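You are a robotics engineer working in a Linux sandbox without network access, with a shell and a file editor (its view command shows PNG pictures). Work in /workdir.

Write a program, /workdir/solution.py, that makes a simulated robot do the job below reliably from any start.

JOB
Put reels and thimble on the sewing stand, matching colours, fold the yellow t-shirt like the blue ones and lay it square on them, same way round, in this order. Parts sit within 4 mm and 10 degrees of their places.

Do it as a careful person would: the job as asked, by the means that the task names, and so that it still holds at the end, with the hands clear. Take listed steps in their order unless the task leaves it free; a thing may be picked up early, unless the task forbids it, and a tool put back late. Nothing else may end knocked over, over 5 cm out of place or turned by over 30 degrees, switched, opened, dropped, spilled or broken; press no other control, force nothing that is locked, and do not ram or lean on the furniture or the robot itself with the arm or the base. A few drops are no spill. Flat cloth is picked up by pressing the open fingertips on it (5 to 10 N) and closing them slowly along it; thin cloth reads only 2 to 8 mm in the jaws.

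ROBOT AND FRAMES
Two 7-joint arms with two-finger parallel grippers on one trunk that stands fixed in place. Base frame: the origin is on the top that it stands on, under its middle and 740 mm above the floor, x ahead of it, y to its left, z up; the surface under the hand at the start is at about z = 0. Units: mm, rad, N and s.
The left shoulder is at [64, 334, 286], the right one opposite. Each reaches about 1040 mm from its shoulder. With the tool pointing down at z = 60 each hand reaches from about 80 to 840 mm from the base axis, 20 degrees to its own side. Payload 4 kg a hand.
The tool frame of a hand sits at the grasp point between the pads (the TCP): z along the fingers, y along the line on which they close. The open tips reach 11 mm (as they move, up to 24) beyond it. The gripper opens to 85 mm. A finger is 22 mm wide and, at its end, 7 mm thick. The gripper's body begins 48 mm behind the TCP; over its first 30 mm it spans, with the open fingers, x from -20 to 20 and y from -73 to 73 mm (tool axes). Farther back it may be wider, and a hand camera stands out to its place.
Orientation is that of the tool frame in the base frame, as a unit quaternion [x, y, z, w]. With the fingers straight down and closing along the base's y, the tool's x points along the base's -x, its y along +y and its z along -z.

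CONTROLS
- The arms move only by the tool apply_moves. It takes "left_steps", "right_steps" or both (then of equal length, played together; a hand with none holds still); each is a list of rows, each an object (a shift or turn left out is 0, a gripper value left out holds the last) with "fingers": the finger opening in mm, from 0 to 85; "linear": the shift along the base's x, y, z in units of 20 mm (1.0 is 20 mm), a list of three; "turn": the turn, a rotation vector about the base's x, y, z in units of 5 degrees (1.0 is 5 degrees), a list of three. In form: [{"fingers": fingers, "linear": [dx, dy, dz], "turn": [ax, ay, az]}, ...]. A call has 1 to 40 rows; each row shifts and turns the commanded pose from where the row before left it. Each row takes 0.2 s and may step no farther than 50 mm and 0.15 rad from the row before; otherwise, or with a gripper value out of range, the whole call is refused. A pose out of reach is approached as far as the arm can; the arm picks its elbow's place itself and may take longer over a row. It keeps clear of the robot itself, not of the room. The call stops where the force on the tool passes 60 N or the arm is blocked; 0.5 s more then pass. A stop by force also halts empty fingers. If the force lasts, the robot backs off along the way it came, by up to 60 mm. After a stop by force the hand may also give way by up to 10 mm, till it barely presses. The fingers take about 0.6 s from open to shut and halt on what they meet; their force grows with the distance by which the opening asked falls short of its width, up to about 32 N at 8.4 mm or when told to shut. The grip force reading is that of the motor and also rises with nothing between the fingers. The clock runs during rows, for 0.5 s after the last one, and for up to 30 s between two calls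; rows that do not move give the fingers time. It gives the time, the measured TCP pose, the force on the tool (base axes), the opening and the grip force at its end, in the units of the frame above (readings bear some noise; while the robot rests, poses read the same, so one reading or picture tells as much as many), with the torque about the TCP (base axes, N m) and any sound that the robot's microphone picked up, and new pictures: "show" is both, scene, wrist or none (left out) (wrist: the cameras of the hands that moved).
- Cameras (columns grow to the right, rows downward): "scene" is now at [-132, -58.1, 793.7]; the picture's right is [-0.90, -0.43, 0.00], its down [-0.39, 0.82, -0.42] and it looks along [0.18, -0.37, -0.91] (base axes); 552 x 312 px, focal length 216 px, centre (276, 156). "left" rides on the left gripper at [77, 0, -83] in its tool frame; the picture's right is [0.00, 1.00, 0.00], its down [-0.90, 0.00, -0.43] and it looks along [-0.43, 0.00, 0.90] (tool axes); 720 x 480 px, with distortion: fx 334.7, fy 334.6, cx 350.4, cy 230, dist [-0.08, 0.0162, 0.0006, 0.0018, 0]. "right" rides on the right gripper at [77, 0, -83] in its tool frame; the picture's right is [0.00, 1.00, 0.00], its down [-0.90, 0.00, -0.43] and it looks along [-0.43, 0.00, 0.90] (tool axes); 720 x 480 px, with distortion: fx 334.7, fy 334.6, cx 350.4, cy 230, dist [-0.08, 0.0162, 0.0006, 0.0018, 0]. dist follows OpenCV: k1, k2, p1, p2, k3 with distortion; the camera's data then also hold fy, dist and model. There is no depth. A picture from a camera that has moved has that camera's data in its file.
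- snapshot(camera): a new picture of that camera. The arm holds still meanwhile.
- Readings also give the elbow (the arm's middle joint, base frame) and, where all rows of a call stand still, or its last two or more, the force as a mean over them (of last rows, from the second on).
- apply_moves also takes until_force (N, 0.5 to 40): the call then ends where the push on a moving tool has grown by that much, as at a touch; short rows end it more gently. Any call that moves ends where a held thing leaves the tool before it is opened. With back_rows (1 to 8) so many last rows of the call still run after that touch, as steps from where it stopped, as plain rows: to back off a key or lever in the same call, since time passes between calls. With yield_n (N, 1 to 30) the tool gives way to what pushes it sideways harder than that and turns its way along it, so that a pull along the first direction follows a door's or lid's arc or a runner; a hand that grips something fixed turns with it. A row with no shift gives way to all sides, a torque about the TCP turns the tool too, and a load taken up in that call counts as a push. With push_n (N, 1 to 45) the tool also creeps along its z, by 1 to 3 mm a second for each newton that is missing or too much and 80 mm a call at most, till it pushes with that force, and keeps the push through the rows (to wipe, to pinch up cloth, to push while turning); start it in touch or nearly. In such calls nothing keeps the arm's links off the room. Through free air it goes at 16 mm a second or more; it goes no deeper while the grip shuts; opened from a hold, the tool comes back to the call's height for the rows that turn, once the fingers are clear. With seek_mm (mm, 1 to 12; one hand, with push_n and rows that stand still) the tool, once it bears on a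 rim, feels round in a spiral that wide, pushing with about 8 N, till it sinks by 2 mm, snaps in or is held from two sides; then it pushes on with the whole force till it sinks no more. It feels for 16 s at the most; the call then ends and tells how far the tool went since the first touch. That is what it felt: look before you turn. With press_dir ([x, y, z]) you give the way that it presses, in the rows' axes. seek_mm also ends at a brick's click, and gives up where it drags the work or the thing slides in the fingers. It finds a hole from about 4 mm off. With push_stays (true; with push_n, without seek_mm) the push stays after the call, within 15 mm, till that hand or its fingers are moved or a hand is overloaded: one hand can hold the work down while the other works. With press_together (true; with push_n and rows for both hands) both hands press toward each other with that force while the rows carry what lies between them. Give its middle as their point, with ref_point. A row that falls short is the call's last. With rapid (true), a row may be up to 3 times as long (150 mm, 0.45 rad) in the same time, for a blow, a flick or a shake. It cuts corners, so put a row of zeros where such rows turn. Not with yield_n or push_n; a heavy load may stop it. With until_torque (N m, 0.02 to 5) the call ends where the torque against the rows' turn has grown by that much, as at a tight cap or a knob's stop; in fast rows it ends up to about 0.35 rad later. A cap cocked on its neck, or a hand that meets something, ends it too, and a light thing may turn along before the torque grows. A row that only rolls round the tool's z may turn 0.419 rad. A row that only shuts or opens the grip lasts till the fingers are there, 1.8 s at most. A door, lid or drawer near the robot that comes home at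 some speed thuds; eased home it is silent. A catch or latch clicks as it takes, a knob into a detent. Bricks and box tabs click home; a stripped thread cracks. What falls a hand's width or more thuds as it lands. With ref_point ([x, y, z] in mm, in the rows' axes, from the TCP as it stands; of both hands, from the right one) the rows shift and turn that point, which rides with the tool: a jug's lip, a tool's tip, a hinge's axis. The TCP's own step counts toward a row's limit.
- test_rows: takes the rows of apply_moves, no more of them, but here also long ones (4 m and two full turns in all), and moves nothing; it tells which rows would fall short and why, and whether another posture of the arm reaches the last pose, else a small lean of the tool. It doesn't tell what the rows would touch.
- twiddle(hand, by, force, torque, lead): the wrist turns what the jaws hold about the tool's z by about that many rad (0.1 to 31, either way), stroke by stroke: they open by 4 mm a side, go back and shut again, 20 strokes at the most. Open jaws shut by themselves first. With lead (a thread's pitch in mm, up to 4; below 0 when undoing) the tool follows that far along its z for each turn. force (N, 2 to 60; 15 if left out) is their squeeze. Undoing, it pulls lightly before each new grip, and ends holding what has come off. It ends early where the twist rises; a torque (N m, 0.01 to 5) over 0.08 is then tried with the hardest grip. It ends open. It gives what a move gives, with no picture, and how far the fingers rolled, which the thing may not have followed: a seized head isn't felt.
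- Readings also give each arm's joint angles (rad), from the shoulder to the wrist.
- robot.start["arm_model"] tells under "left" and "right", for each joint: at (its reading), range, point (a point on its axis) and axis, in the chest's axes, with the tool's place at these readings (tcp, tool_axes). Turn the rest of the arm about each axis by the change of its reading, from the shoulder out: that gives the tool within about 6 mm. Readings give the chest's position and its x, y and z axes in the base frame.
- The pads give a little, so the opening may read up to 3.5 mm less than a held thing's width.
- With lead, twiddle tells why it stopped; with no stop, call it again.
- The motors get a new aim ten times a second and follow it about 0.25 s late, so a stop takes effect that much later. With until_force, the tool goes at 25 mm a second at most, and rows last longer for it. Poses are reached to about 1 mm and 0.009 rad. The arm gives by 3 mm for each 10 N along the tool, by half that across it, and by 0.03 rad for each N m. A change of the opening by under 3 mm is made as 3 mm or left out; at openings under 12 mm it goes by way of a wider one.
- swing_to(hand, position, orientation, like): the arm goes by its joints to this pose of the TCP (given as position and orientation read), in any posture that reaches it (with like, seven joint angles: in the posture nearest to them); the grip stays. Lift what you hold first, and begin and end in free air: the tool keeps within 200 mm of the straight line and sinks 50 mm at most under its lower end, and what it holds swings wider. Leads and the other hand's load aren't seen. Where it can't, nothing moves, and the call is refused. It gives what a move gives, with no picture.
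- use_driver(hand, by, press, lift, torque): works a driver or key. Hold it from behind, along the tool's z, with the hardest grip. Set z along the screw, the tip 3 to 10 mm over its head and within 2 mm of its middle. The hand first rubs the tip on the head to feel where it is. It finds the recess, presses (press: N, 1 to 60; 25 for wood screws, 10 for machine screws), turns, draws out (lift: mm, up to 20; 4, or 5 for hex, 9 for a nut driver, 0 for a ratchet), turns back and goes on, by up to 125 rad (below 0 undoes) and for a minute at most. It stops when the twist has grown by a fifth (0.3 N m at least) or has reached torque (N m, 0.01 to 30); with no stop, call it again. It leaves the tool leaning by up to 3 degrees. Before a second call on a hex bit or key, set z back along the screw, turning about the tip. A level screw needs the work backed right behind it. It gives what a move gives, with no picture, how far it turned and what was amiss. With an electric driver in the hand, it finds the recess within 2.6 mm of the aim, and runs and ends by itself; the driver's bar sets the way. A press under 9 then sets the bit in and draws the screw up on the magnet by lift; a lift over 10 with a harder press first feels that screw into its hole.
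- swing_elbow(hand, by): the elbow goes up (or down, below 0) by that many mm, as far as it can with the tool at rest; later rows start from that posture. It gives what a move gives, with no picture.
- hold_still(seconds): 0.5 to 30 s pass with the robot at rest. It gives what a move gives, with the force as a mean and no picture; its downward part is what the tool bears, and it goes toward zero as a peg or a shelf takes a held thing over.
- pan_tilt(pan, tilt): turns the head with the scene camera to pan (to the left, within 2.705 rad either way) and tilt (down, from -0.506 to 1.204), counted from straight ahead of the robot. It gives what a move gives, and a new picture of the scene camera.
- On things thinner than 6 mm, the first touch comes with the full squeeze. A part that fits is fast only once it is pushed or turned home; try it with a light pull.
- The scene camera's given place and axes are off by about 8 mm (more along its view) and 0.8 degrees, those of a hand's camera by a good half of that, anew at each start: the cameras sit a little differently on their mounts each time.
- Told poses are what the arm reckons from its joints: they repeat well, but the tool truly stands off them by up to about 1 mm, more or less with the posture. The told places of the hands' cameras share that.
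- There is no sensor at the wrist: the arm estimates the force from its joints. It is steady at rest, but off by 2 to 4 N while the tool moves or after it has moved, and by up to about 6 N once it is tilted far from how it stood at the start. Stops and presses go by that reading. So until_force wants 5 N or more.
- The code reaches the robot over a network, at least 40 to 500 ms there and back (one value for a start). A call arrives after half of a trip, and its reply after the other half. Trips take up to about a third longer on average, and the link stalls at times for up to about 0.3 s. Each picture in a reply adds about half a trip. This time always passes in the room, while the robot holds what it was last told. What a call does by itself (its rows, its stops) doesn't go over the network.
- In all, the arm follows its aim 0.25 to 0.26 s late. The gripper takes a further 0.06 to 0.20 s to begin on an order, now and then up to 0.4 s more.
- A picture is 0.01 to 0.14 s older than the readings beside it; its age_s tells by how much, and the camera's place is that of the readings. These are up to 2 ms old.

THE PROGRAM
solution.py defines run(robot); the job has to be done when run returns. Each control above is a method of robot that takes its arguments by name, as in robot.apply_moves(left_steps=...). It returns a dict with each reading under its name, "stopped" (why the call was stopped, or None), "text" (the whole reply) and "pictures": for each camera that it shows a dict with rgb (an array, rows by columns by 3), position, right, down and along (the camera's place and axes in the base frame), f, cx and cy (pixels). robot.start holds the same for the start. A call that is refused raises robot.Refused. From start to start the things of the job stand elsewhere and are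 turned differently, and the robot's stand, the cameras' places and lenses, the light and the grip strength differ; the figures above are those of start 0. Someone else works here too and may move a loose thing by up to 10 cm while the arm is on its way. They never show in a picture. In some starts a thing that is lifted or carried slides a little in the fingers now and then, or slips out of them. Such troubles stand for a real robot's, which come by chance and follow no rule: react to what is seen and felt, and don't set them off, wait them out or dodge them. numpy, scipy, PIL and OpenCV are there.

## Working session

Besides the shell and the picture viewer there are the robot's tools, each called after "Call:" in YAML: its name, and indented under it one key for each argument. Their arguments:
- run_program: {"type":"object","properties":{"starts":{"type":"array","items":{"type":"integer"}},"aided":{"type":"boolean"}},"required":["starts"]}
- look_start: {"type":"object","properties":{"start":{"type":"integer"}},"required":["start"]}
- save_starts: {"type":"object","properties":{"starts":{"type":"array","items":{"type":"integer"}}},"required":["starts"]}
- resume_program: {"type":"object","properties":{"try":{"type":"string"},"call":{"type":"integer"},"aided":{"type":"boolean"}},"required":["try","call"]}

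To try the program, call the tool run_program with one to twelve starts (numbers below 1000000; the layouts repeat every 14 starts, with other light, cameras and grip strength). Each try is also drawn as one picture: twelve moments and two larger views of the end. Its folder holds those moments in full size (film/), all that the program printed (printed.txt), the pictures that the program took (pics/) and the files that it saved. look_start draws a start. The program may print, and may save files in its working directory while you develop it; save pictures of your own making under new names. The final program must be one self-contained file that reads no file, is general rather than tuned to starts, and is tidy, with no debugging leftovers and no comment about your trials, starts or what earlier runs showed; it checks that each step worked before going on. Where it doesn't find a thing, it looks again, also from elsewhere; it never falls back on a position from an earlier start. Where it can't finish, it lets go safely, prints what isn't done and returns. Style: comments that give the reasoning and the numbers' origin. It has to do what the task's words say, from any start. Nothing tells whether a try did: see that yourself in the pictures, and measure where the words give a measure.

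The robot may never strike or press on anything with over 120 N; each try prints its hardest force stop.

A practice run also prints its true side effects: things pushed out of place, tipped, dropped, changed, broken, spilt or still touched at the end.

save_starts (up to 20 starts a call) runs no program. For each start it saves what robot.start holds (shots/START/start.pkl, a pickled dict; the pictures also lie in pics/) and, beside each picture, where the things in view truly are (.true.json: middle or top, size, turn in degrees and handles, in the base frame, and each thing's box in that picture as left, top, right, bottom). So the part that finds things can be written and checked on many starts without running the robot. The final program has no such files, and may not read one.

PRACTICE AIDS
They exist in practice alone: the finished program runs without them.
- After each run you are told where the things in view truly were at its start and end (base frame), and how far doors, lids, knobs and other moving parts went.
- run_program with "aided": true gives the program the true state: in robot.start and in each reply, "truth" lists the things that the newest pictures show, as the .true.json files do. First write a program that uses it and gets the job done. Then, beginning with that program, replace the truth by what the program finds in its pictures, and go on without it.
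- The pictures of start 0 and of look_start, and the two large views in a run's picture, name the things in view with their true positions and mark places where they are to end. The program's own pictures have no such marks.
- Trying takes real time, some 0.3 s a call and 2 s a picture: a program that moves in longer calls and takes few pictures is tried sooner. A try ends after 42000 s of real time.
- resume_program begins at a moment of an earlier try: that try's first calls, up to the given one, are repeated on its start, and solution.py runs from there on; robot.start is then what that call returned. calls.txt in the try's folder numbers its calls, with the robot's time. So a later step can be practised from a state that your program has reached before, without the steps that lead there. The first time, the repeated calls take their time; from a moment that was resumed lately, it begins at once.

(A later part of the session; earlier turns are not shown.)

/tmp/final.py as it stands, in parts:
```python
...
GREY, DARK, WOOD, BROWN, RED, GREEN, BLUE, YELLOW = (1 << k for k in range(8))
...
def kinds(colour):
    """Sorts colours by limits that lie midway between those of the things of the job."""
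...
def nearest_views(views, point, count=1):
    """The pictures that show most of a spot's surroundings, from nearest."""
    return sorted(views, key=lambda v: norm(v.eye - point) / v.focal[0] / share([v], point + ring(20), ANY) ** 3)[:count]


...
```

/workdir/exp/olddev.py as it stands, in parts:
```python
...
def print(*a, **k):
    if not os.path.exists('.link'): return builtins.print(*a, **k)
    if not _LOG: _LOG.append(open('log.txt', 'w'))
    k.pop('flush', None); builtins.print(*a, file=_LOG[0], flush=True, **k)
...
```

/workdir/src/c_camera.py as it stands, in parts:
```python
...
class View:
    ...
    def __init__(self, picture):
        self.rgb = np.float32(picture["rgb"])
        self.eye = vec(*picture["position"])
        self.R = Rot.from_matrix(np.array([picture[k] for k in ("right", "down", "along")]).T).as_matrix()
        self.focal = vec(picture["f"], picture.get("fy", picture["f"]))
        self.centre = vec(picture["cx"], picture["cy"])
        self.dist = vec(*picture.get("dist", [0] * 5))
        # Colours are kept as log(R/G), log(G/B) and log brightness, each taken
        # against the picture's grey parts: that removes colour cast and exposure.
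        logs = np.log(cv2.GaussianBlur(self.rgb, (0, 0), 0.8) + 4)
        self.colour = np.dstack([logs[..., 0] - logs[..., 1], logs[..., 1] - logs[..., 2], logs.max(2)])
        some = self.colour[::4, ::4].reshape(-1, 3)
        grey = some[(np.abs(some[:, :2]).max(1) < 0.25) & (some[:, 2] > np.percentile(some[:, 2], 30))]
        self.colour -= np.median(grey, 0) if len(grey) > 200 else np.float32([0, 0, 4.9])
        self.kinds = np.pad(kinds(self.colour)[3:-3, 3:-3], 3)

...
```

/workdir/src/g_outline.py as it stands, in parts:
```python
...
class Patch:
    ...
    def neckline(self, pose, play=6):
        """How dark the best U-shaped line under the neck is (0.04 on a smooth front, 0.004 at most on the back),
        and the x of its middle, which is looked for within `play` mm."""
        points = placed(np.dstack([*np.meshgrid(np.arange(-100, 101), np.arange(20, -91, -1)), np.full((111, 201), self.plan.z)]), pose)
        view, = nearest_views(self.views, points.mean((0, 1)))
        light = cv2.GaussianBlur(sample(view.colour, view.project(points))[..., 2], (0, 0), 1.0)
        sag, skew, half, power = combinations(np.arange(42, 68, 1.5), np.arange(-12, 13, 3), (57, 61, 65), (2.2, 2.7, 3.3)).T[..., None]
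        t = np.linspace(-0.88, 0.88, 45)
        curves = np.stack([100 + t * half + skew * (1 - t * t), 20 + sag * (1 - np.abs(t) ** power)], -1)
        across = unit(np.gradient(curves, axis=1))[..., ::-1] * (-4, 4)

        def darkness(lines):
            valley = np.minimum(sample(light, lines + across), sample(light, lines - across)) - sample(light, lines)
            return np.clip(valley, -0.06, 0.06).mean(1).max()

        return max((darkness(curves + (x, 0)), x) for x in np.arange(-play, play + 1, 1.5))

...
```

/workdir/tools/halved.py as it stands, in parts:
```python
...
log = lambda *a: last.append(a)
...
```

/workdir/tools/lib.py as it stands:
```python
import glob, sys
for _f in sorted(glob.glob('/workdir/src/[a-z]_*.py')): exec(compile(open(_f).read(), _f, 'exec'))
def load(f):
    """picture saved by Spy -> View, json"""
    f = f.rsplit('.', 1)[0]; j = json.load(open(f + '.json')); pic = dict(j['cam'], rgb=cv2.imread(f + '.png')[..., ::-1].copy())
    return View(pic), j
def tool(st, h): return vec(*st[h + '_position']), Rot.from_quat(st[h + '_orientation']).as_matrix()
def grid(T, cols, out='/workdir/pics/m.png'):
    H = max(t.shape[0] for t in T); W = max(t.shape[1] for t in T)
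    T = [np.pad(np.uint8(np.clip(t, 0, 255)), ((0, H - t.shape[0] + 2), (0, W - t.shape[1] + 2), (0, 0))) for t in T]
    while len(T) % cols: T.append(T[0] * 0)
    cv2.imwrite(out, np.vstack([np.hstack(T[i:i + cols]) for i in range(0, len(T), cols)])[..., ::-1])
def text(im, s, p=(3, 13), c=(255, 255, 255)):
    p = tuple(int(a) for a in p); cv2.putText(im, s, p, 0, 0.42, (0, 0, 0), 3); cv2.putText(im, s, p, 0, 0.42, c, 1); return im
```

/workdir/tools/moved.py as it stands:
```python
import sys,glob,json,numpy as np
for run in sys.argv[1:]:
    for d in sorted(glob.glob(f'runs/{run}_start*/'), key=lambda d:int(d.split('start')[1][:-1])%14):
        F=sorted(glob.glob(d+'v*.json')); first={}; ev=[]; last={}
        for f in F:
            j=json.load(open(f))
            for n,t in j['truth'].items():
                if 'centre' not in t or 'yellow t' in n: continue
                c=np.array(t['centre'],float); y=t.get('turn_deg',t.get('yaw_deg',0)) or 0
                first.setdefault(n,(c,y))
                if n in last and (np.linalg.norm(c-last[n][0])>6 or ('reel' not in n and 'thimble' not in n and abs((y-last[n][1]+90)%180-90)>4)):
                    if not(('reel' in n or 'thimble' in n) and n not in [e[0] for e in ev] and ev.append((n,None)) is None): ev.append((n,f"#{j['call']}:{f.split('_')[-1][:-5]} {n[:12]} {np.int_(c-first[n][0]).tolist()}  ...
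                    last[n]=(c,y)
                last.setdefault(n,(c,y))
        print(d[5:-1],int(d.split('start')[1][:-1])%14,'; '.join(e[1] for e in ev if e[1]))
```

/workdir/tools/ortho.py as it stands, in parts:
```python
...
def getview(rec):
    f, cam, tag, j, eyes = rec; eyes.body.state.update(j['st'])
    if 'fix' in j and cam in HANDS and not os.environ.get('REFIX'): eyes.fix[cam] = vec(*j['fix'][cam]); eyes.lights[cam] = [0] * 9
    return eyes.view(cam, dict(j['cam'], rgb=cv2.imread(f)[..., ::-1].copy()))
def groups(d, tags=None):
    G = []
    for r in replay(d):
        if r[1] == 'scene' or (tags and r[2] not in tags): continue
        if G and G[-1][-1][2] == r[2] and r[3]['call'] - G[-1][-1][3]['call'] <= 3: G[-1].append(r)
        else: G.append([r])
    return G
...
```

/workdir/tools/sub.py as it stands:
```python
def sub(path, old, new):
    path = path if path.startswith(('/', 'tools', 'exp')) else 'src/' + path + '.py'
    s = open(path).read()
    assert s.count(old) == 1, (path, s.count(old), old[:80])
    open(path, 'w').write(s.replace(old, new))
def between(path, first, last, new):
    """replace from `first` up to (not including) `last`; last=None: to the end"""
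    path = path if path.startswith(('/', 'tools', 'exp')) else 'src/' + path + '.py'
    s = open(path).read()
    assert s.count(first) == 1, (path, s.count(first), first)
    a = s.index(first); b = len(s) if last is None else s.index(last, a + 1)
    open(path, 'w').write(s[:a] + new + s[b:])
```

```bash
cd /workdir && grep -n "nearest_views" -A8 src/d_find.py | head -60; cat src/e_scene.py
```

```text
34:def nearest_views(views, point, count=1):
35-    """The pictures that show most of a spot's surroundings, from nearest."""
36-    return sorted(views, key=lambda v: norm(v.eye - point) / v.focal[0] / share([v], point + ring(20), ANY) ** 3)[:count]
37-
38-
39-class Table:
40-    """The grey top inside its wooden rim, and how far the room is open beyond it."""
41-
42-    RIM = 25.0
--
120:    view, = nearest_views(views, at(pose))
121-    poses = pose + combinations(np.arange(-12, 13, 3), np.arange(-12, 13, 3), np.arange(0, 1.57, 0.07))
122-    inside, around = ((SEATS[:, None] + ring(SEAT_RADIUS + d)).reshape(-1, 3) for d in (-2.5, 2.5))
123-    scores = share([view], placed(around, poses), BROWN | WOOD) - share([view], placed(inside, poses), BROWN | WOOD)
124-    pose = climb(lambda p: edge_strength(view, placed(STAND_EDGES, p)), poses[scores.argmax()], (2.5, 2.5, 0.05))[0]
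125-    seats = placed(SEATS, pose)
126-    fits = np.array([share([view], seats[:, None] + ring(SEAT_RADIUS - 2.5, 0, 24), k) for k in THREADS.values()])
127-    order = linear_sum_assignment(-fits)[1]
128-    if np.sort(fits[range(4), order])[1] < 0.2:  # reels hide half of a seat; three colours settle the fourth
--
222:            for view in nearest_views(views, at(pose, z), 2):
223-                part = part_again(view, Part(name, at(pose, height / 2), UP))
224-                if part and (name == "reel" or not in_cloth(view, part.centre)):
225-                    found.append(part._replace(name=thread_colour(view, part) or name) if name == "reel" else part)
226-                    break
227-    return found
228-
229-
230-def part_colours(view, name, centres, axis):
--
262:            best = nearest_views(views, centres.mean(0), 2)
263-            for yaw, pitch in [(0, np.pi / 2)] + [(yaw, 0) for yaw in np.arange(12) * np.pi / 12]:
264-                middles = centres + (pitch > 0) * (height - width) / 2 * UP
265-                trials.append(np.column_stack([middles, np.tile((yaw, pitch), (len(middles), 1))]))
266-                scores.append(np.mean([part_colours(v, name, middles, pointing(yaw, pitch)) for v in best], 0))
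267-    return np.vstack(trials), np.hstack(scores)
268-
269-
270-def stray_part(views, table, stand, name, near):


# ---------------------------------------------------------------- the survey

YAWS = np.arange(16) * np.pi / 8
DOWN = tool_axes(-UP, X)
CAMERA = vec(77, 0, -83)    # a hand camera's place in its tool frame


def leaning(yaw, lean=0.0):
    """Fingers down with the camera toward `yaw`; a lean swings the fingers to the camera's side and lifts it."""
    return turn(UP, yaw) @ turn(Y, -lean) @ DOWN


def viewpoint(spot, R, angle, distance, fingers=None):
    """The hand's place from which its camera sees a spot this far off the fingers' direction."""
    return Key(spot - R @ (CAMERA + distance * vec(-np.sin(angle), 0, np.cos(angle))), R, fingers)


def grip_cost(body, hand, key):
    """How awkward a grip is for the arm, and for the open fingers between other things."""
    q, cost = body.posture(hand, key, rounds=6)
    cost += 2 * sum(norm(p - key.p) < 60 for p in body.missed[hand])
    pads = key.p + np.outer((0.5, -0.5), (key.fingers + 8) * key.R[:, 1])
    return cost + 0.01 * q[6] ** 2 + 0.005 * (np.maximum(22 - body.room.gap(pads), 0) ** 2).sum()


class Scene:
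    """The robot with what it knows of the top and the larger things on it."""

    def __init__(self, robot):
        self.body = Body(robot)
        self.eyes = Eyes(self.body)
        self.table, self.cloth = None, {}

    def explore(self):
        """Finds the top with the head alone, so that the hands know where they may go to look closer."""
        room = self.body.room
        sweep = [self.eyes.view("scene", self.body.call("pan_tilt", pan=pan, tilt=1.15)["pictures"]["scene"])
                 for pan in (-1.1, 1.1, 0)]
        self.table = Table(sweep)
        room.low, room.high = self.table.walls
        views = self.survey()
        self.table = Table(sweep + views)
        room.low, room.high = self.table.walls
        leaflet = find_leaflet(sweep + views, self.table)
        if leaflet is not None:
            # Its print shows a stand and reels, so it is masked in every picture.
            self.eyes.leaflet = placed(LEAFLET_BULK, leaflet)
            rows = ((25, 30, 75), (75, 35, 170), (150, 50, 270))  # from the foot: distance, radius, height
            room.things["leaflet"] = [(*placed((along, back, 0), leaflet)[:2], radius, height)
                                      for back, radius, height in rows for along in range(-180, 181, 45)]
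            for view in views:
                view.cover(self.eyes.leaflet)
        self.note_cloth(views)
        return views

    def survey(self, variant=0):
        """Pictures of the whole top from four places along it; each variant looks from other sides."""
        (_, right), (front, left) = self.table.edges
        x = np.clip(front - 110, 330, 400) - (0, 50, 50, -60)[variant % 4]
        stations = np.linspace(left - 190, right + 190, 4)
        views = []
        for ys in (stations[1::2], stations[::2]):
            yaw = (0, 1.1, -1.1, 0)[variant % 4]
            lean = 0.45 - np.arctan2(x + CAMERA[0] - self.table.middle[0], 500) if yaw == 0 else 0.15
            reply = self.body.move({h: Key(vec(x, y, 420), leaning(yaw, lean), 85) for h, y in zip(HANDS, ys)},
                                   show="wrist")
            views += [self.eyes.view(h, reply["pictures"][h]) for h in HANDS]
        return views

    def note_cloth(self, views):
        """Tells the planner where the shirts lie."""
        plan = Plan(views, self.table.middle, np.ptp(self.table.edges, axis=0) / 2, cell=6.0, z=20.0)
        for name, kind, height in (("pile", BLUE, 45), ("shirt", YELLOW, 65)):
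            patch = plan.patch(plan.kinds == kind)
            if patch.any():
                rim = plan.contour(patch)[::4]
                self.cloth[name] = rim.mean(0)
                self.body.room.things[name] = [(*(p + 12 * unit(rim.mean(0) - p))[:2], 15, height) for p in rim]

    def open_spot(self, hand, near):
        """A place on the bare top, in easy reach of a hand and not far from a point."""
        spots = self.table.spots(20)
        free = np.minimum(self.body.room.gap(spots), self.table.inside(spots) + 30)
        stretch = np.abs(norm(spots - at(self.body.arm[hand].shoulder)) - 420)
        return spots[np.argmin(0.3 * stretch + 0.05 * norm(spots - near) - np.minimum(free, 110))]

    def look_from(self, hand, *keys):
        return self.eyes.view(hand, self.body.travel(hand, *keys, show="wrist")["pictures"][hand])

    def look_at(self, spot, slant, distance, sides=YAWS, aims=(0.45, 0.15)):
        """A picture of a spot, `slant` rad off the vertical, from as near to one of some sides as an arm can."""
        options = []
        for hand in sorted(HANDS, key=lambda h: norm(self.body.arm[h].shoulder - spot)):
            if not options or cheapest(options)[0] > 0.6:
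                for yaw in sides[0] + YAWS[::2]:
                    for R, angle in zip((leaning(yaw, aims[0] - slant), leaning(yaw + np.pi, aims[1] + slant)), aims):
                        # Where the hand has to lean, it is placed anew so that the spot stays in the picture.
                        q, cost = self.body.posture(hand, viewpoint(spot, R, angle, distance), rounds=8)
                        key = viewpoint(spot, self.body.arm[hand].pose(q)[1], angle, distance, 85)
                        cost += grip_cost(self.body, hand, key) + 0.5 * np.abs(wrap(yaw - vec(*sides))).min() ** 2
                        options.append((cost + 0.02 * norm(turn_between(self.body.axes(hand), R)), hand, key))
        _, hand, key = cheapest(options)
        self.body.make_way(hand, [key])
        return self.look_from(hand, key)

    def overlook(self, spot):
        """A picture from each hand; together they show 48 by 100 cm about a spot, clear of the fingers."""
        keys = {h: viewpoint(at(spot) + SIDE[h] * 140 * Y, DOWN, 0.33, 490, 85) for h in HANDS}
        reply = self.body.move(keys, show="wrist")
        return [self.eyes.view(h, reply["pictures"][h]) for h in HANDS]
```

```bash
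cd /workdir && ls runs/027_start82/v*halve.png && cat > /tmp/a.py <<'EOF'
exec(open('/workdir/tools/ortho.py').read().split("if __name__")[0])
G=groups('/workdir/runs/027_start82',('halve',)); T=[]
for r in G[0]:
    v=getview(r); im=np.uint8(v.rgb).copy(); T.append(im); k=im.copy(); k[v.kinds==YELLOW]=(255,0,255); T.append(k)
    m=(v.rgb[...,0]>250)&(v.rgb[...,2]<200)&(v.kinds!=YELLOW)&(v.kinds>0)
    print(r[0][-20:], m.sum(), np.median(v.rgb[m],0) if m.any() else '', np.percentile(v.colour[m],(10,50,90),axis=0).round(2).tolist() if m.any() else '', np.median(v.rgb[v.kinds==GREY],0), np.bincount(v.kinds[m]).nonzero())
grid([cv2.resize(t,None,fx=.7,fy=.7) for t in T],2)
EOF
python3 /tmp/a.py
```

```text
runs/027_start82/v057_right_halve.png
runs/027_start82/v058_left_halve.png
runs/027_start82/v065_right_halve.png
runs/027_start82/v066_left_halve.png
runs/027_start82/v092_right_halve.png
runs/027_start82/v093_left_halve.png
runs/027_start82/v116_right_halve.png
runs/027_start82/v117_left_halve.png
v057_right_halve.png 16196 [255. 249. 170.] [[-0.06, 0.18, 0.26], [-0.03, 0.22, 0.26], [0.11, 0.45, 0.26]] [195. 184. 164.] (array([1, 4]),)
/v058_left_halve.png 16554 [255. 227. 167.] [[-0.03, 0.16, 0.3], [0.06, 0.22, 0.3], [0.12, 0.3, 0.3]] [194. 183. 162.] (array([1, 4]),)
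```

View /workdir/pics/m.png

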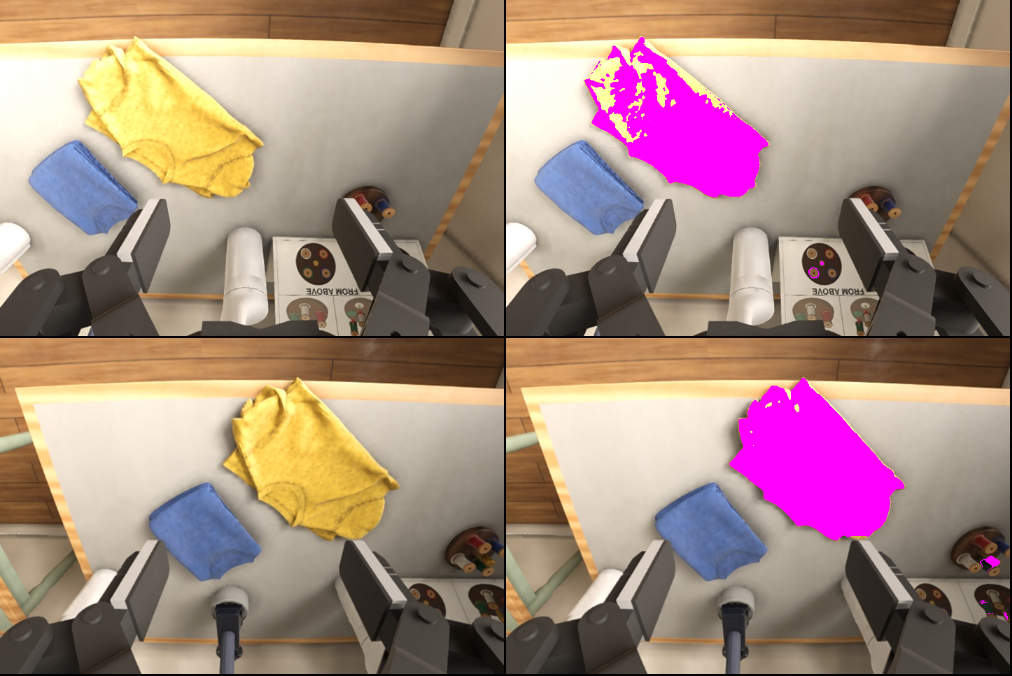

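```bash
cd /workdir && cp -r src old/src_027b 2>/dev/null; python3 - <<'EOF'
exec(open('tools/sub.py').read())
sub('c_camera', """        self.kinds = np.pad(kinds""", """        glare = logs[..., 0] > np.log(250)     # where red is overexposed, there is more of it than it reads
        self.colour[glare, 0] = np.maximum(self.colour[glare, 0], 0)
        self.kinds = np.pad(kinds""")
sub('g_outline', "nearest_views(self.views, points.mean((0, 1)))", "nearest_views(self.views[:2], points.mean((0, 1)))    # a third view is a slanting one")
EOF
cat tools/lib.py | head -30; python3 tools/halved.py bad 027
```

```text
import glob, sys
for _f in sorted(glob.glob('/workdir/src/[a-z]_*.py')): exec(compile(open(_f).read(), _f, 'exec'))
def load(f):
    """picture saved by Spy -> View, json"""
    f = f.rsplit('.', 1)[0]; j = json.load(open(f + '.json')); pic = dict(j['cam'], rgb=cv2.imread(f + '.png')[..., ::-1].copy())
    return View(pic), j
def tool(st, h): return vec(*st[h + '_position']), Rot.from_quat(st[h + '_orientation']).as_matrix()
def grid(T, cols, out='/workdir/pics/m.png'):
    H = max(t.shape[0] for t in T); W = max(t.shape[1] for t in T)
    T = [np.pad(np.uint8(np.clip(t, 0, 255)), ((0, H - t.shape[0] + 2), (0, W - t.shape[1] + 2), (0, 0))) for t in T]
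    while len(T) % cols: T.append(T[0] * 0)
    cv2.imwrite(out, np.vstack([np.hstack(T[i:i + cols]) for i in range(0, len(T), cols)])[..., ::-1])
def text(im, s, p=(3, 13), c=(255, 255, 255)):
    p = tuple(int(a) for a in p); cv2.putText(im, s, p, 0, 0.42, (0, 0, 0), 3); cv2.putText(im, s, p, 0, 0.42, c, 1); return im
/027_start80 167 spr False 0.72 202.0 9.0 0.004 -24.0 neck [20 16]
/027_start81 146 fla True 0.63 215.0 5.0 0.046 -1.5 neck [ -9 215]
/027_start81 175 fla True 0.52 217.0 5.0 0.046 1.5 neck [ -4 215]
/027_start81 205 fla True 0.49 217.0 7.0 0.043 -10.5 neck [ -9 216]
/027_start81 233 gra True 0.65 219.0 7.0 0.037 -6.0 neck [-10 215]
/027_start82 155 fla True 0.76 208.0 8.0 0.039 0.0 neck [  1 207]
/027_start82 272 spr False 0.78 202.0 9.0 0.014 1.5 neck [ 42 107]
/027_start95 165 spr False 0.4 223.0 9.0 neck [ 28 195]
/027_start95 261 gra True 0.43 212.0 5.0 0.045 13.5 neck [  3 215]
/027_start95 305 fla False 0.67 208.0 5.0 0.006 -9.0 neck [  0 209]
027_start202 371 spr False 0.68 220.0 3.0 0.015 -16.5 neck [-20 189]
```

```bash
cd /workdir && cat tools/at.sh; bash tools/at.sh 027 63 223 12 14 | cut -c1-260; ls runs/027_start63/ | grep -v json | sed -n 20,140p | tr '\n' ' '
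```

```text
#!/bin/bash
# at.sh run start call before after
f=/workdir/runs/$1_start$2/log.txt; n=$(grep -n "^#$3 " $f | head -1 | cut -d: -f1); echo "== $2"; sed -n "$((n>$4 ? n-$4 : 1)),$((n+$5))p" $f | grep -v " pic " | sed 's/F\[[^]]*\]//g; s/out of reach, approached as far as the arm can//' | cut -c1-${W:-240}
== 63
   CHOSEN 0.7 -0.61
#215 take 9 t692 +5.0 r3 l:[458,102,216] w30.4  q[0.2,0.5,-0.5,1.6,0.3,1.1,-0.1] r:[243,-210,216] w29.7  q[0.5,0.2,-0.0,2.0,-0.0,1.3,-1.2]  
#216 pinch 5 t694 +2.1 r7 l:[459,102,57] w30.4  q[0.2,0.7,-0.4,1.8,0.4,0.7,-0.3] r:[241,-216,56] w29.7  q[0.1,0.5,-0.1,2.4,-0.4,0.5,-0.5]  
#217 pinch 12 t702 +8.0 r130 l:[460,102,35] w2.4  q[0.2,0.8,-0.4,1.8,0.4,0.7,-0.3] r:[241,-216,36] w2.8  q[0.1,0.6,-0.1,2.4,-0.4,0.4,-0.4]  
#218 flatten 16 t707 +5.3 r62 l:[476,192,372] w2.1  q[0.0,0.3,-0.4,1.3,0.1,1.6,-0.4] r:[476,-184,372] w2.8  q[0.4,0.3,0.2,1.3,-0.1,1.6,-0.3]  
#219 stretch 24 t711 +3.7 r44 l:[476,236,372] w2.8  q[-0.1,0.3,-0.4,1.3,0.1,1.5,-0.3] r:[475,-229,373] w2.8  q[0.4,0.3,0.2,1.3,-0.1,1.5,-0.2] stopped in row 14 (right hand): TOUCH 
   LENGTH 465
   SITE [50.8 29.5 36.  45.6 47.7 63.5 64.3 50.7 25.8 34.9 27.1 34.9 49.6 44.4] 26.5 [181.5 268.5  68.   -0.5 220.6   0.    0. ]
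#220 lay 8 t717 +5.5 r70 l:[627,280,397] w2.4  q[0.1,0.2,-0.3,1.6,0.9,0.9,-0.3] r:[440,-108,401] w2.8  q[0.6,0.3,0.2,1.2,-0.1,1.7,-0.9]  
   SHIRT [[448, -20, 71], [592, 233, 37], [656, 312, 331], [440, -110, 380]] [564, 112, 328] 0.16 386.0
#222 lay 13 t720 +3.8 r49 l:[446,376,200] w2.4  q[-0.1,0.2,-0.3,2.2,0.7,0.7,-0.4] r:[254,-15,203] w2.8  q[1.0,0.3,0.0,1.9,-0.0,1.0,-1.5]  
#223 lay 13 t723 +2.6 r36 l:[368,426,163] w2.4  q[-0.6,0.2,-0.5,2.2,0.3,0.7,0.5] r:[160,34,138] w2.8  q[1.2,0.4,-0.0,1.9,-0.0,0.9,-1.7] stopped in row 9 (left hand): the force on the tool passed its limit at 74 N (the readings are from afte
   TROUBLE stopped in row 9 (left hand): the force on the tool passed its limit at 74 N (the readings are from after the stop); the commanded pose is now the measured one
#224 put_down 1 t724 +1.1 r12 r:[161,34,138] w29.7  q[1.2,0.4,-0.0,1.9,-0.0,0.9,-1.7]  ['stops so far: 1, the hardest at 74 N']
#225 persist 26 t730 +6.4 r68 l:[476,154,87] w2.1  q[0.1,0.7,-0.4,1.8,0.3,0.8,-0.7] r:[526,-326,317] w84.7  q[0.1,0.4,0.2,1.4,-0.1,1.4,0.1]  ['stops so far: 1, the hardest at 74 N']
#226 let_go 1 t732 +1.4 r19 l:[476,154,87] w30.1  q[0.1,0.7,-0.4,1.8,0.3,0.8,-0.7] r:[526,-326,317] w30.4  q[0.1,0.4,0.2,1.4,-0.1,1.4,0.1]  ['stops so far: 1, the hardest at 74 N']
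#227 let_go 3 t733 +1.4 r18 l:[476,154,168] w30.1  q[0.1,0.5,-0.4,1.7,0.3,1.0,-0.6] r:[525,-326,397] w30.4  q[0.1,0.4,0.2,1.1,-0.1,1.7,0.1]  ['stops so far: 1, the hardest at 74 N']
#228 overlook 6 t736 +2.7 r12 l:[558,143,380] w85.0  q[0.1,0.5,-0.4,1.1,0.3,1.5,-0.5] r:[560,-138,380] w85.0  q[0.5,0.4,0.1,1.1,-0.0,1.5,-0.3]  ['stops so far: 1, the hardest at 74 N']
   SHIRT [[487, 58, 1], [417, 72, 8], [479, 168, 15], [552, -22, 4]] [525, 101, 36] 0.21 109.0
   STAGE grab 5016
#229 make_way 3 t738 +1.7 r1 r:[490,-198,380] w85.0  q[0.3,0.3,0.1,1.2,-0.0,1.6,0.0]  ['stops so far: 1, the hardest at 74 N']
#230 approach 6 t740 +1.9 r1 l:[464,36,177] w45.1  q[0.4,0.6,-0.4,1.5,0.3,1.1,-0.9]  ['stops so far: 1, the hardest at 74 N']
#231 grab 3 t742 +2.1 r17 l:[466,36,68] w45.1  q[0.4,0.8,-0.4,1.6,0.3,0.8,-0.9]  ['stops so far: 1, the hardest at 74 N']
#232 grab 11 t744 +2.6 r48 l:[466,34,39] w45.5  q[0.4,0.8,-0.3,1.6,0.4,0.8,-0.9] stopped in row 10 (left hand): TOUCH ['stops so far: 1, the hardest at 74 N']
v013_left_look_from.png v014_left_insert.png v015_left_look_from.png v016_left_insert.png v017_left_look_from.png v018_left_insert.png v019_left_look_from.png v020_left_insert.png v021_left_look_from.png v022_right_look_from.png v023_right_heap.png v024_left_heap.png v025_right_trail.png v026_left_trail.png v027_right_trail.png v028_left_trail.png v029_scene_hang.png v030_scene_laid.png v031_right_spread.png v032_left_spread.png v033_right_spread.png v034_left_spread.png v035_right_trail.png v036_left_trail.png v037_scene_hang.png v038_scene_laid.png v039_right_spread.png v040_left_spread.png v041_right_trail.png v042_left_trail.png v043_scene_hang.png v044_scene_laid.png v045_right_spread.png v046_left_spread.png v047_right_after.png v048_left_after.png v049_right_after.png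 v050_left_after.png v051_right_after.png v052_left_after.png v053_right_trail.png v054_left_trail.png v055_right_trail.png v056_left_trail.png v057_scene_hang.png v058_scene_laid.png v059_right_spread.png v060_left_spread.png v061_right_spread.png v062_left_spread.png v063_right_trail.png v064_left_trail.png v065_scene_hang.png v066_scene_laid.png v067_right_spread.png v068_left_spread.png v069_right_trail.png v070_left_trail.png v071_scene_hang.png v072_scene_laid.png v073_right_spread.png v074_left_spread.png v075_scene_hang.png v076_right_after.png v077_left_after.png v078_right_trail.png v079_left_trail.png v080_right_trail.png v081_left_trail.png v082_scene_hang.png v083_scene_laid.png v084_right_spread.png v085_left_spread.png v086_right_trail.png v087_left_trail.png v088_scene_hang.png v089_scene_laid.png v090_right_spread.png v091_left_spread.png v092_right_trail.png v093_left_trail.png v094_scene_hang.png v095_scene_laid.png v096_right_spread.png v097_left_spread.png v098_right_trail.png v099_left_trail.png v100_scene_hang.png v101_scene_laid.png v102_right_spread.png v103_left_spread.png v104_right_after.png v105_left_after.png v106_right_after.png v107_left_after.png v108_right_trail.png v109_left_trail.png v110_right_trail.png v111_left_trail.png v112_scene_hang.png v113_scene_laid.png v114_right_spread.png v115_left_spread.png v116_right_spread.png v117_left_spread.png v118_scene_hang.png v119_scene_laid.png v120_right_flatten.png v121_left_flatten.png 
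```

```bash
cd /workdir && cat > /tmp/a.py <<'EOF'
exec(open('/workdir/tools/lib.py').read())
d='/workdir/runs/027_start63/'
T=[cv2.imread(d+f)[...,::-1] for f in ('v046_left_spread.png','v074_left_spread.png','v077_left_after.png','v121_left_flatten.png')]
grid(T,2)
EOF
python3 /tmp/a.py; grep -n "LEAFLET" -B1 -A3 src/d_find.py | head -70; sed -n '/^class Table/,/^def /p' src/d_find.py
```

```text
79-
80:LEAFLET_PICTURES = on_leaflet((-135, 50), (-98, 30), (-60, 50), (65, 68), (100, 35), (135, 68), (-160, 172), (-110, 172))
81:LEAFLET_PAPER = on_leaflet((-185, 40), (-175, 110), (-15, 30), (20, 30), (0, 110), (175, 30), (180, 110),
82-                           (-175, 235), (-67, 225), (68, 225), (100, 283))
83:LEAFLET_BULK = np.vstack([on_leaflet((-215, 0), (215, 0), (-215, 305), (215, 305)), [(-215, 195, 0), (215, 195, 0)]])
84-
85-
86-def find_leaflet(views, table):
--
88-    def score(poses):
89:        return (share(views, placed(LEAFLET_PICTURES, poses), BROWN | DARK | RED | GREEN)
90:                * share(views, placed(LEAFLET_PAPER, poses), GREY)
91:                * (table.inside(placed(LEAFLET_BULK, poses)).min(-1) > -60))
92-
93-    poses = table.spots(28, np.arange(0, 6.28, 0.2))
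94-    facing = norm(placed(-Y, poses) - table.middle) < norm(placed(Y, poses) - table.middle)
class Table:
    """The grey top inside its wooden rim, and how far the room is open beyond it."""

    RIM = 25.0

    def __init__(self, views):
        plan = Plan(views, vec(60, 0), 1400, cell=7.0, z=0.0)
        middle = len(plan.kinds) // 2
        woody = ndimage.binary_dilation(plan.kinds & (WOOD | BROWN))
        self.edges, self.walls = np.zeros((2, 2)), np.zeros((2, 2))
        band = slice(middle - 50, middle + 50)  # the robot's own width is sure to be on the top
        for axis, (wood, seen) in enumerate(((woody, plan.kinds > 0), (woody.T, plan.kinds.T > 0))):
            lines, ends = (wood & seen)[band].sum(0) / (seen[band].sum(0) + 1), []
            for end, way in enumerate((-1, 1)):
                outward = lines[middle::way]
                edge = np.argmax(outward >= min(0.65, outward.max()))
                # Where the floorboards show well beyond the rim, no wall can be nearer.
                floor = plan.cell * np.argmin(np.append(ndimage.maximum_filter1d(outward[edge:], 3) > 0.35, False))
                self.edges[end, axis] = plan.points[middle, middle, axis] + way * (edge + 0.5) * plan.cell
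                self.walls[end, axis] = self.edges[end, axis] + way * (floor if floor > 130 else 2 * self.RIM)
                ends.append(middle + way * edge)
            band = slice(*ends)
        self.middle = at(self.edges.mean(0))

    def inside(self, points):
        """How far within the rim points are."""
        return np.minimum(points[..., :2] - self.edges[0], self.edges[1] - points[..., :2]).min(-1)

    def spots(self, spacing, yaws=(0,), near=None, radius=160, margin=RIM):
        """Poses to try: all over the top, or about a point."""
        low, high = self.edges + vec(-margin, margin)[:, None]
        if near is not None:
            low, high = np.maximum(low, near[:2] - radius), np.minimum(high, near[:2] + radius)
        return combinations(*(np.arange(a, b, spacing) for a, b in zip(low, high)), yaws)


def on_leaflet(*spots):
```

View /workdir/runs/027_start63/film.png

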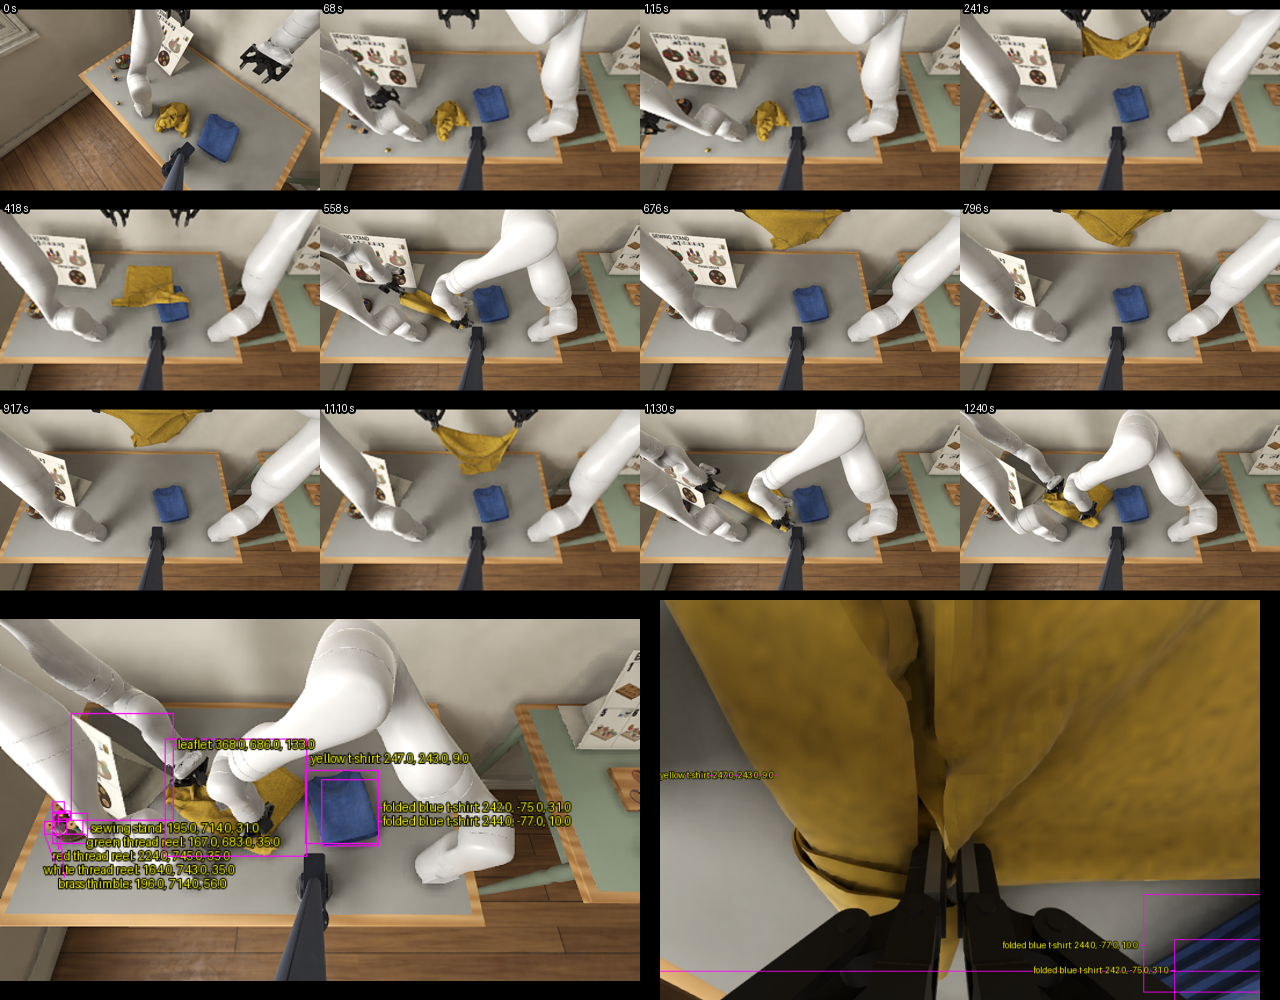

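```bash
cd /workdir && python3 tools/moved.py 027 | cut -c1-260 | head -40; grep -h "SITE" runs/027_start63/log.txt runs/027_start77/log.txt | sed 's/.*\] \([0-9.]* \[\)/\1/' 
```

```text
027_start61 5 #26:from red thread r [-202, 87, 16] 0; #38:from green thread [-112, -14, 16] 0; #51:from blue thread  [-272, -67, 16] 0; #65:from white thread [-244, 102, 16] 0; #78:from brass thimbl [-92, -151, 44] 0; #83:from folded blue  [12, -51, 0] 0; #335
027_start75 5 #25:from red thread r [-1, -3, 0] 0; #36:insert red thread r [-200, 87, 83] 0; #43:from red thread r [-202, 87, 16] 0; #55:from green thread [-111, -14, 16] 0; #68:from blue thread  [-271, -67, 16] 0; #74:from white thread [0, -86, 0] 0; #87:inse
027_start202 6 #22:from red thread r [-157, -68, 16] 0; #34:from green thread [15, 187, 16] 0; #46:from blue thread  [-145, 198, 16] 0; #58:from white thread [-144, -145, 16] 0; #70:from brass thimbl [-136, 17, 44] 0
027_start77 7 #22:from red thread r [84, 159, 16] 0; #34:from green thread [-28, 205, 16] 0; #46:from blue thread  [165, 44, 16] 0; #58:from white thread [84, 31, 16] 0; #72:from brass thimbl [238, 234, 44] 0
027_start63 7 #25:from red thread r [85, 158, 16] 0; #37:from green thread [-27, 204, 16] 0; #49:from blue thread  [167, 44, 16] 0; #61:from white thread [86, 31, 16] 0; #75:from brass thimbl [237, 232, 44] 0; #228:after leaflet [-92, 72, 0] 0; #337:laid sewin
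027_start92 8 #22:from red thread r [-264, -107, 16] 0; #34:from green thread [-274, 76, 16] 0; #46:from blue thread  [-226, -158, 16] 0; #58:from white thread [-234, 15, 16] 0; #70:from brass thimbl [-348, -148, 44] 0
027_start80 10 #31:from red thread r [-363, -83, 16] 0; #43:from green thread [-243, 53, 16] 0; #56:from blue thread  [-241, -55, 16] 0; #71:from white thread [-178, 20, 16] 0; #84:from brass thimbl [-240, -46, 44] 0; #89:from folded blue  [174, -66, 0] 0; #97
027_start94 10 #28:from red thread r [-364, -84, 16] 0; #40:from green thread [-244, 53, 16] 0; #53:from blue thread  [-243, -56, 16] 0; #67:from white thread [-180, 20, 16] 0; #81:from brass thimbl [-243, -45, 44] 0; #86:from folded blue  [178, -60, 0] 0; #94
027_start81 11 #23:insert red thread r [-202, -44, 84] 0; #29:from red thread r [-202, -45, 16] 0; #41:from green thread [-198, 60, 16] 0; #53:from blue thread  [-302, 26, 16] 0; #65:from white thread [-269, -139, 16] 0; #77:from brass thimbl [-221, 132, 44] 0
027_start95 11 #24:from red thread r [-202, -45, 16] 0; #36:from green thread [-197, 60, 16] 0; #48:from blue thread  [-302, 26, 16] 0; #60:from white thread [-267, -140, 16] 0; #72:from brass thimbl [-219, 132, 44] 0
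027_start82 12 #24:from red thread r [-223, 76, 16] 0; #36:from green thread [-247, -87, 16] 0; #48:from blue thread  [-209, 144, 16] 0; #60:from white thread [-174, -56, 16] 0; #72:from brass thimbl [-256, -179, 44] 0
027_start83 13 #25:from red thread r [-103, -59, 16] 0; #37:from green thread [-357, -155, 16] 0; #49:from blue thread  [-383, 7, 16] 0; #61:from white thread [-218, -182, 16] 0; #73:from brass thimbl [-326, 8, 44] 0
19.6 [181.5 253.5 105.   -0.5 225.3   0.    0. ]
23.7 [256.5  28.5  68.    0.  251.    0.    0. ]
23.6 [256.5  28.5  68.    0.  242.6   0.    0. ]
14.4 [181.5 253.5 105.   -0.5 210.9   0.    0. ]
24.0 [256.5  28.5  68.    0.  264.1   0.    0. ]
23.9 [256.5  28.5  68.    0.  254.2   0.    0. ]
26.5 [181.5 268.5  68.   -0.5 220.6   0.    0. ]
23.9 [256.5  28.5  68.    0.  263.6   0.    0. ]
23.6 [256.5  28.5  68.    0.  240.3   0.    0. ]
24.0 [256.5  28.5  68.    0.  267.    0.    0. ]
23.4 [226.5  13.5  68.    0.2 231.6   0.    0. ]
22.7 [181.5 253.5 105.   -0.5 229.6   0.    0. ]
8.6 [181.5 283.5  68.   -0.5 180.3   0.    0. ]
20.8 [240.5 -46.5  68.    0.2 246.4   0.    0. ]
9.9 [180.5 283.5  68.   -0.5 195.6   0.    0. ]
18.5 [240.5 -46.5  68.    0.2 229.3   0.    0. ]
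20.2 [240.5 -46.5  68.    0.2 242.2   0.    0. ]
9.8 [180.5 283.5  68.   -0.5 191.3   0.    0. ]
20.9 [270.5  28.5  68.    0.  251.    0.    0. ]
6.2 [180.5 283.5  25.   -0.5 177.    0.    0. ]
```

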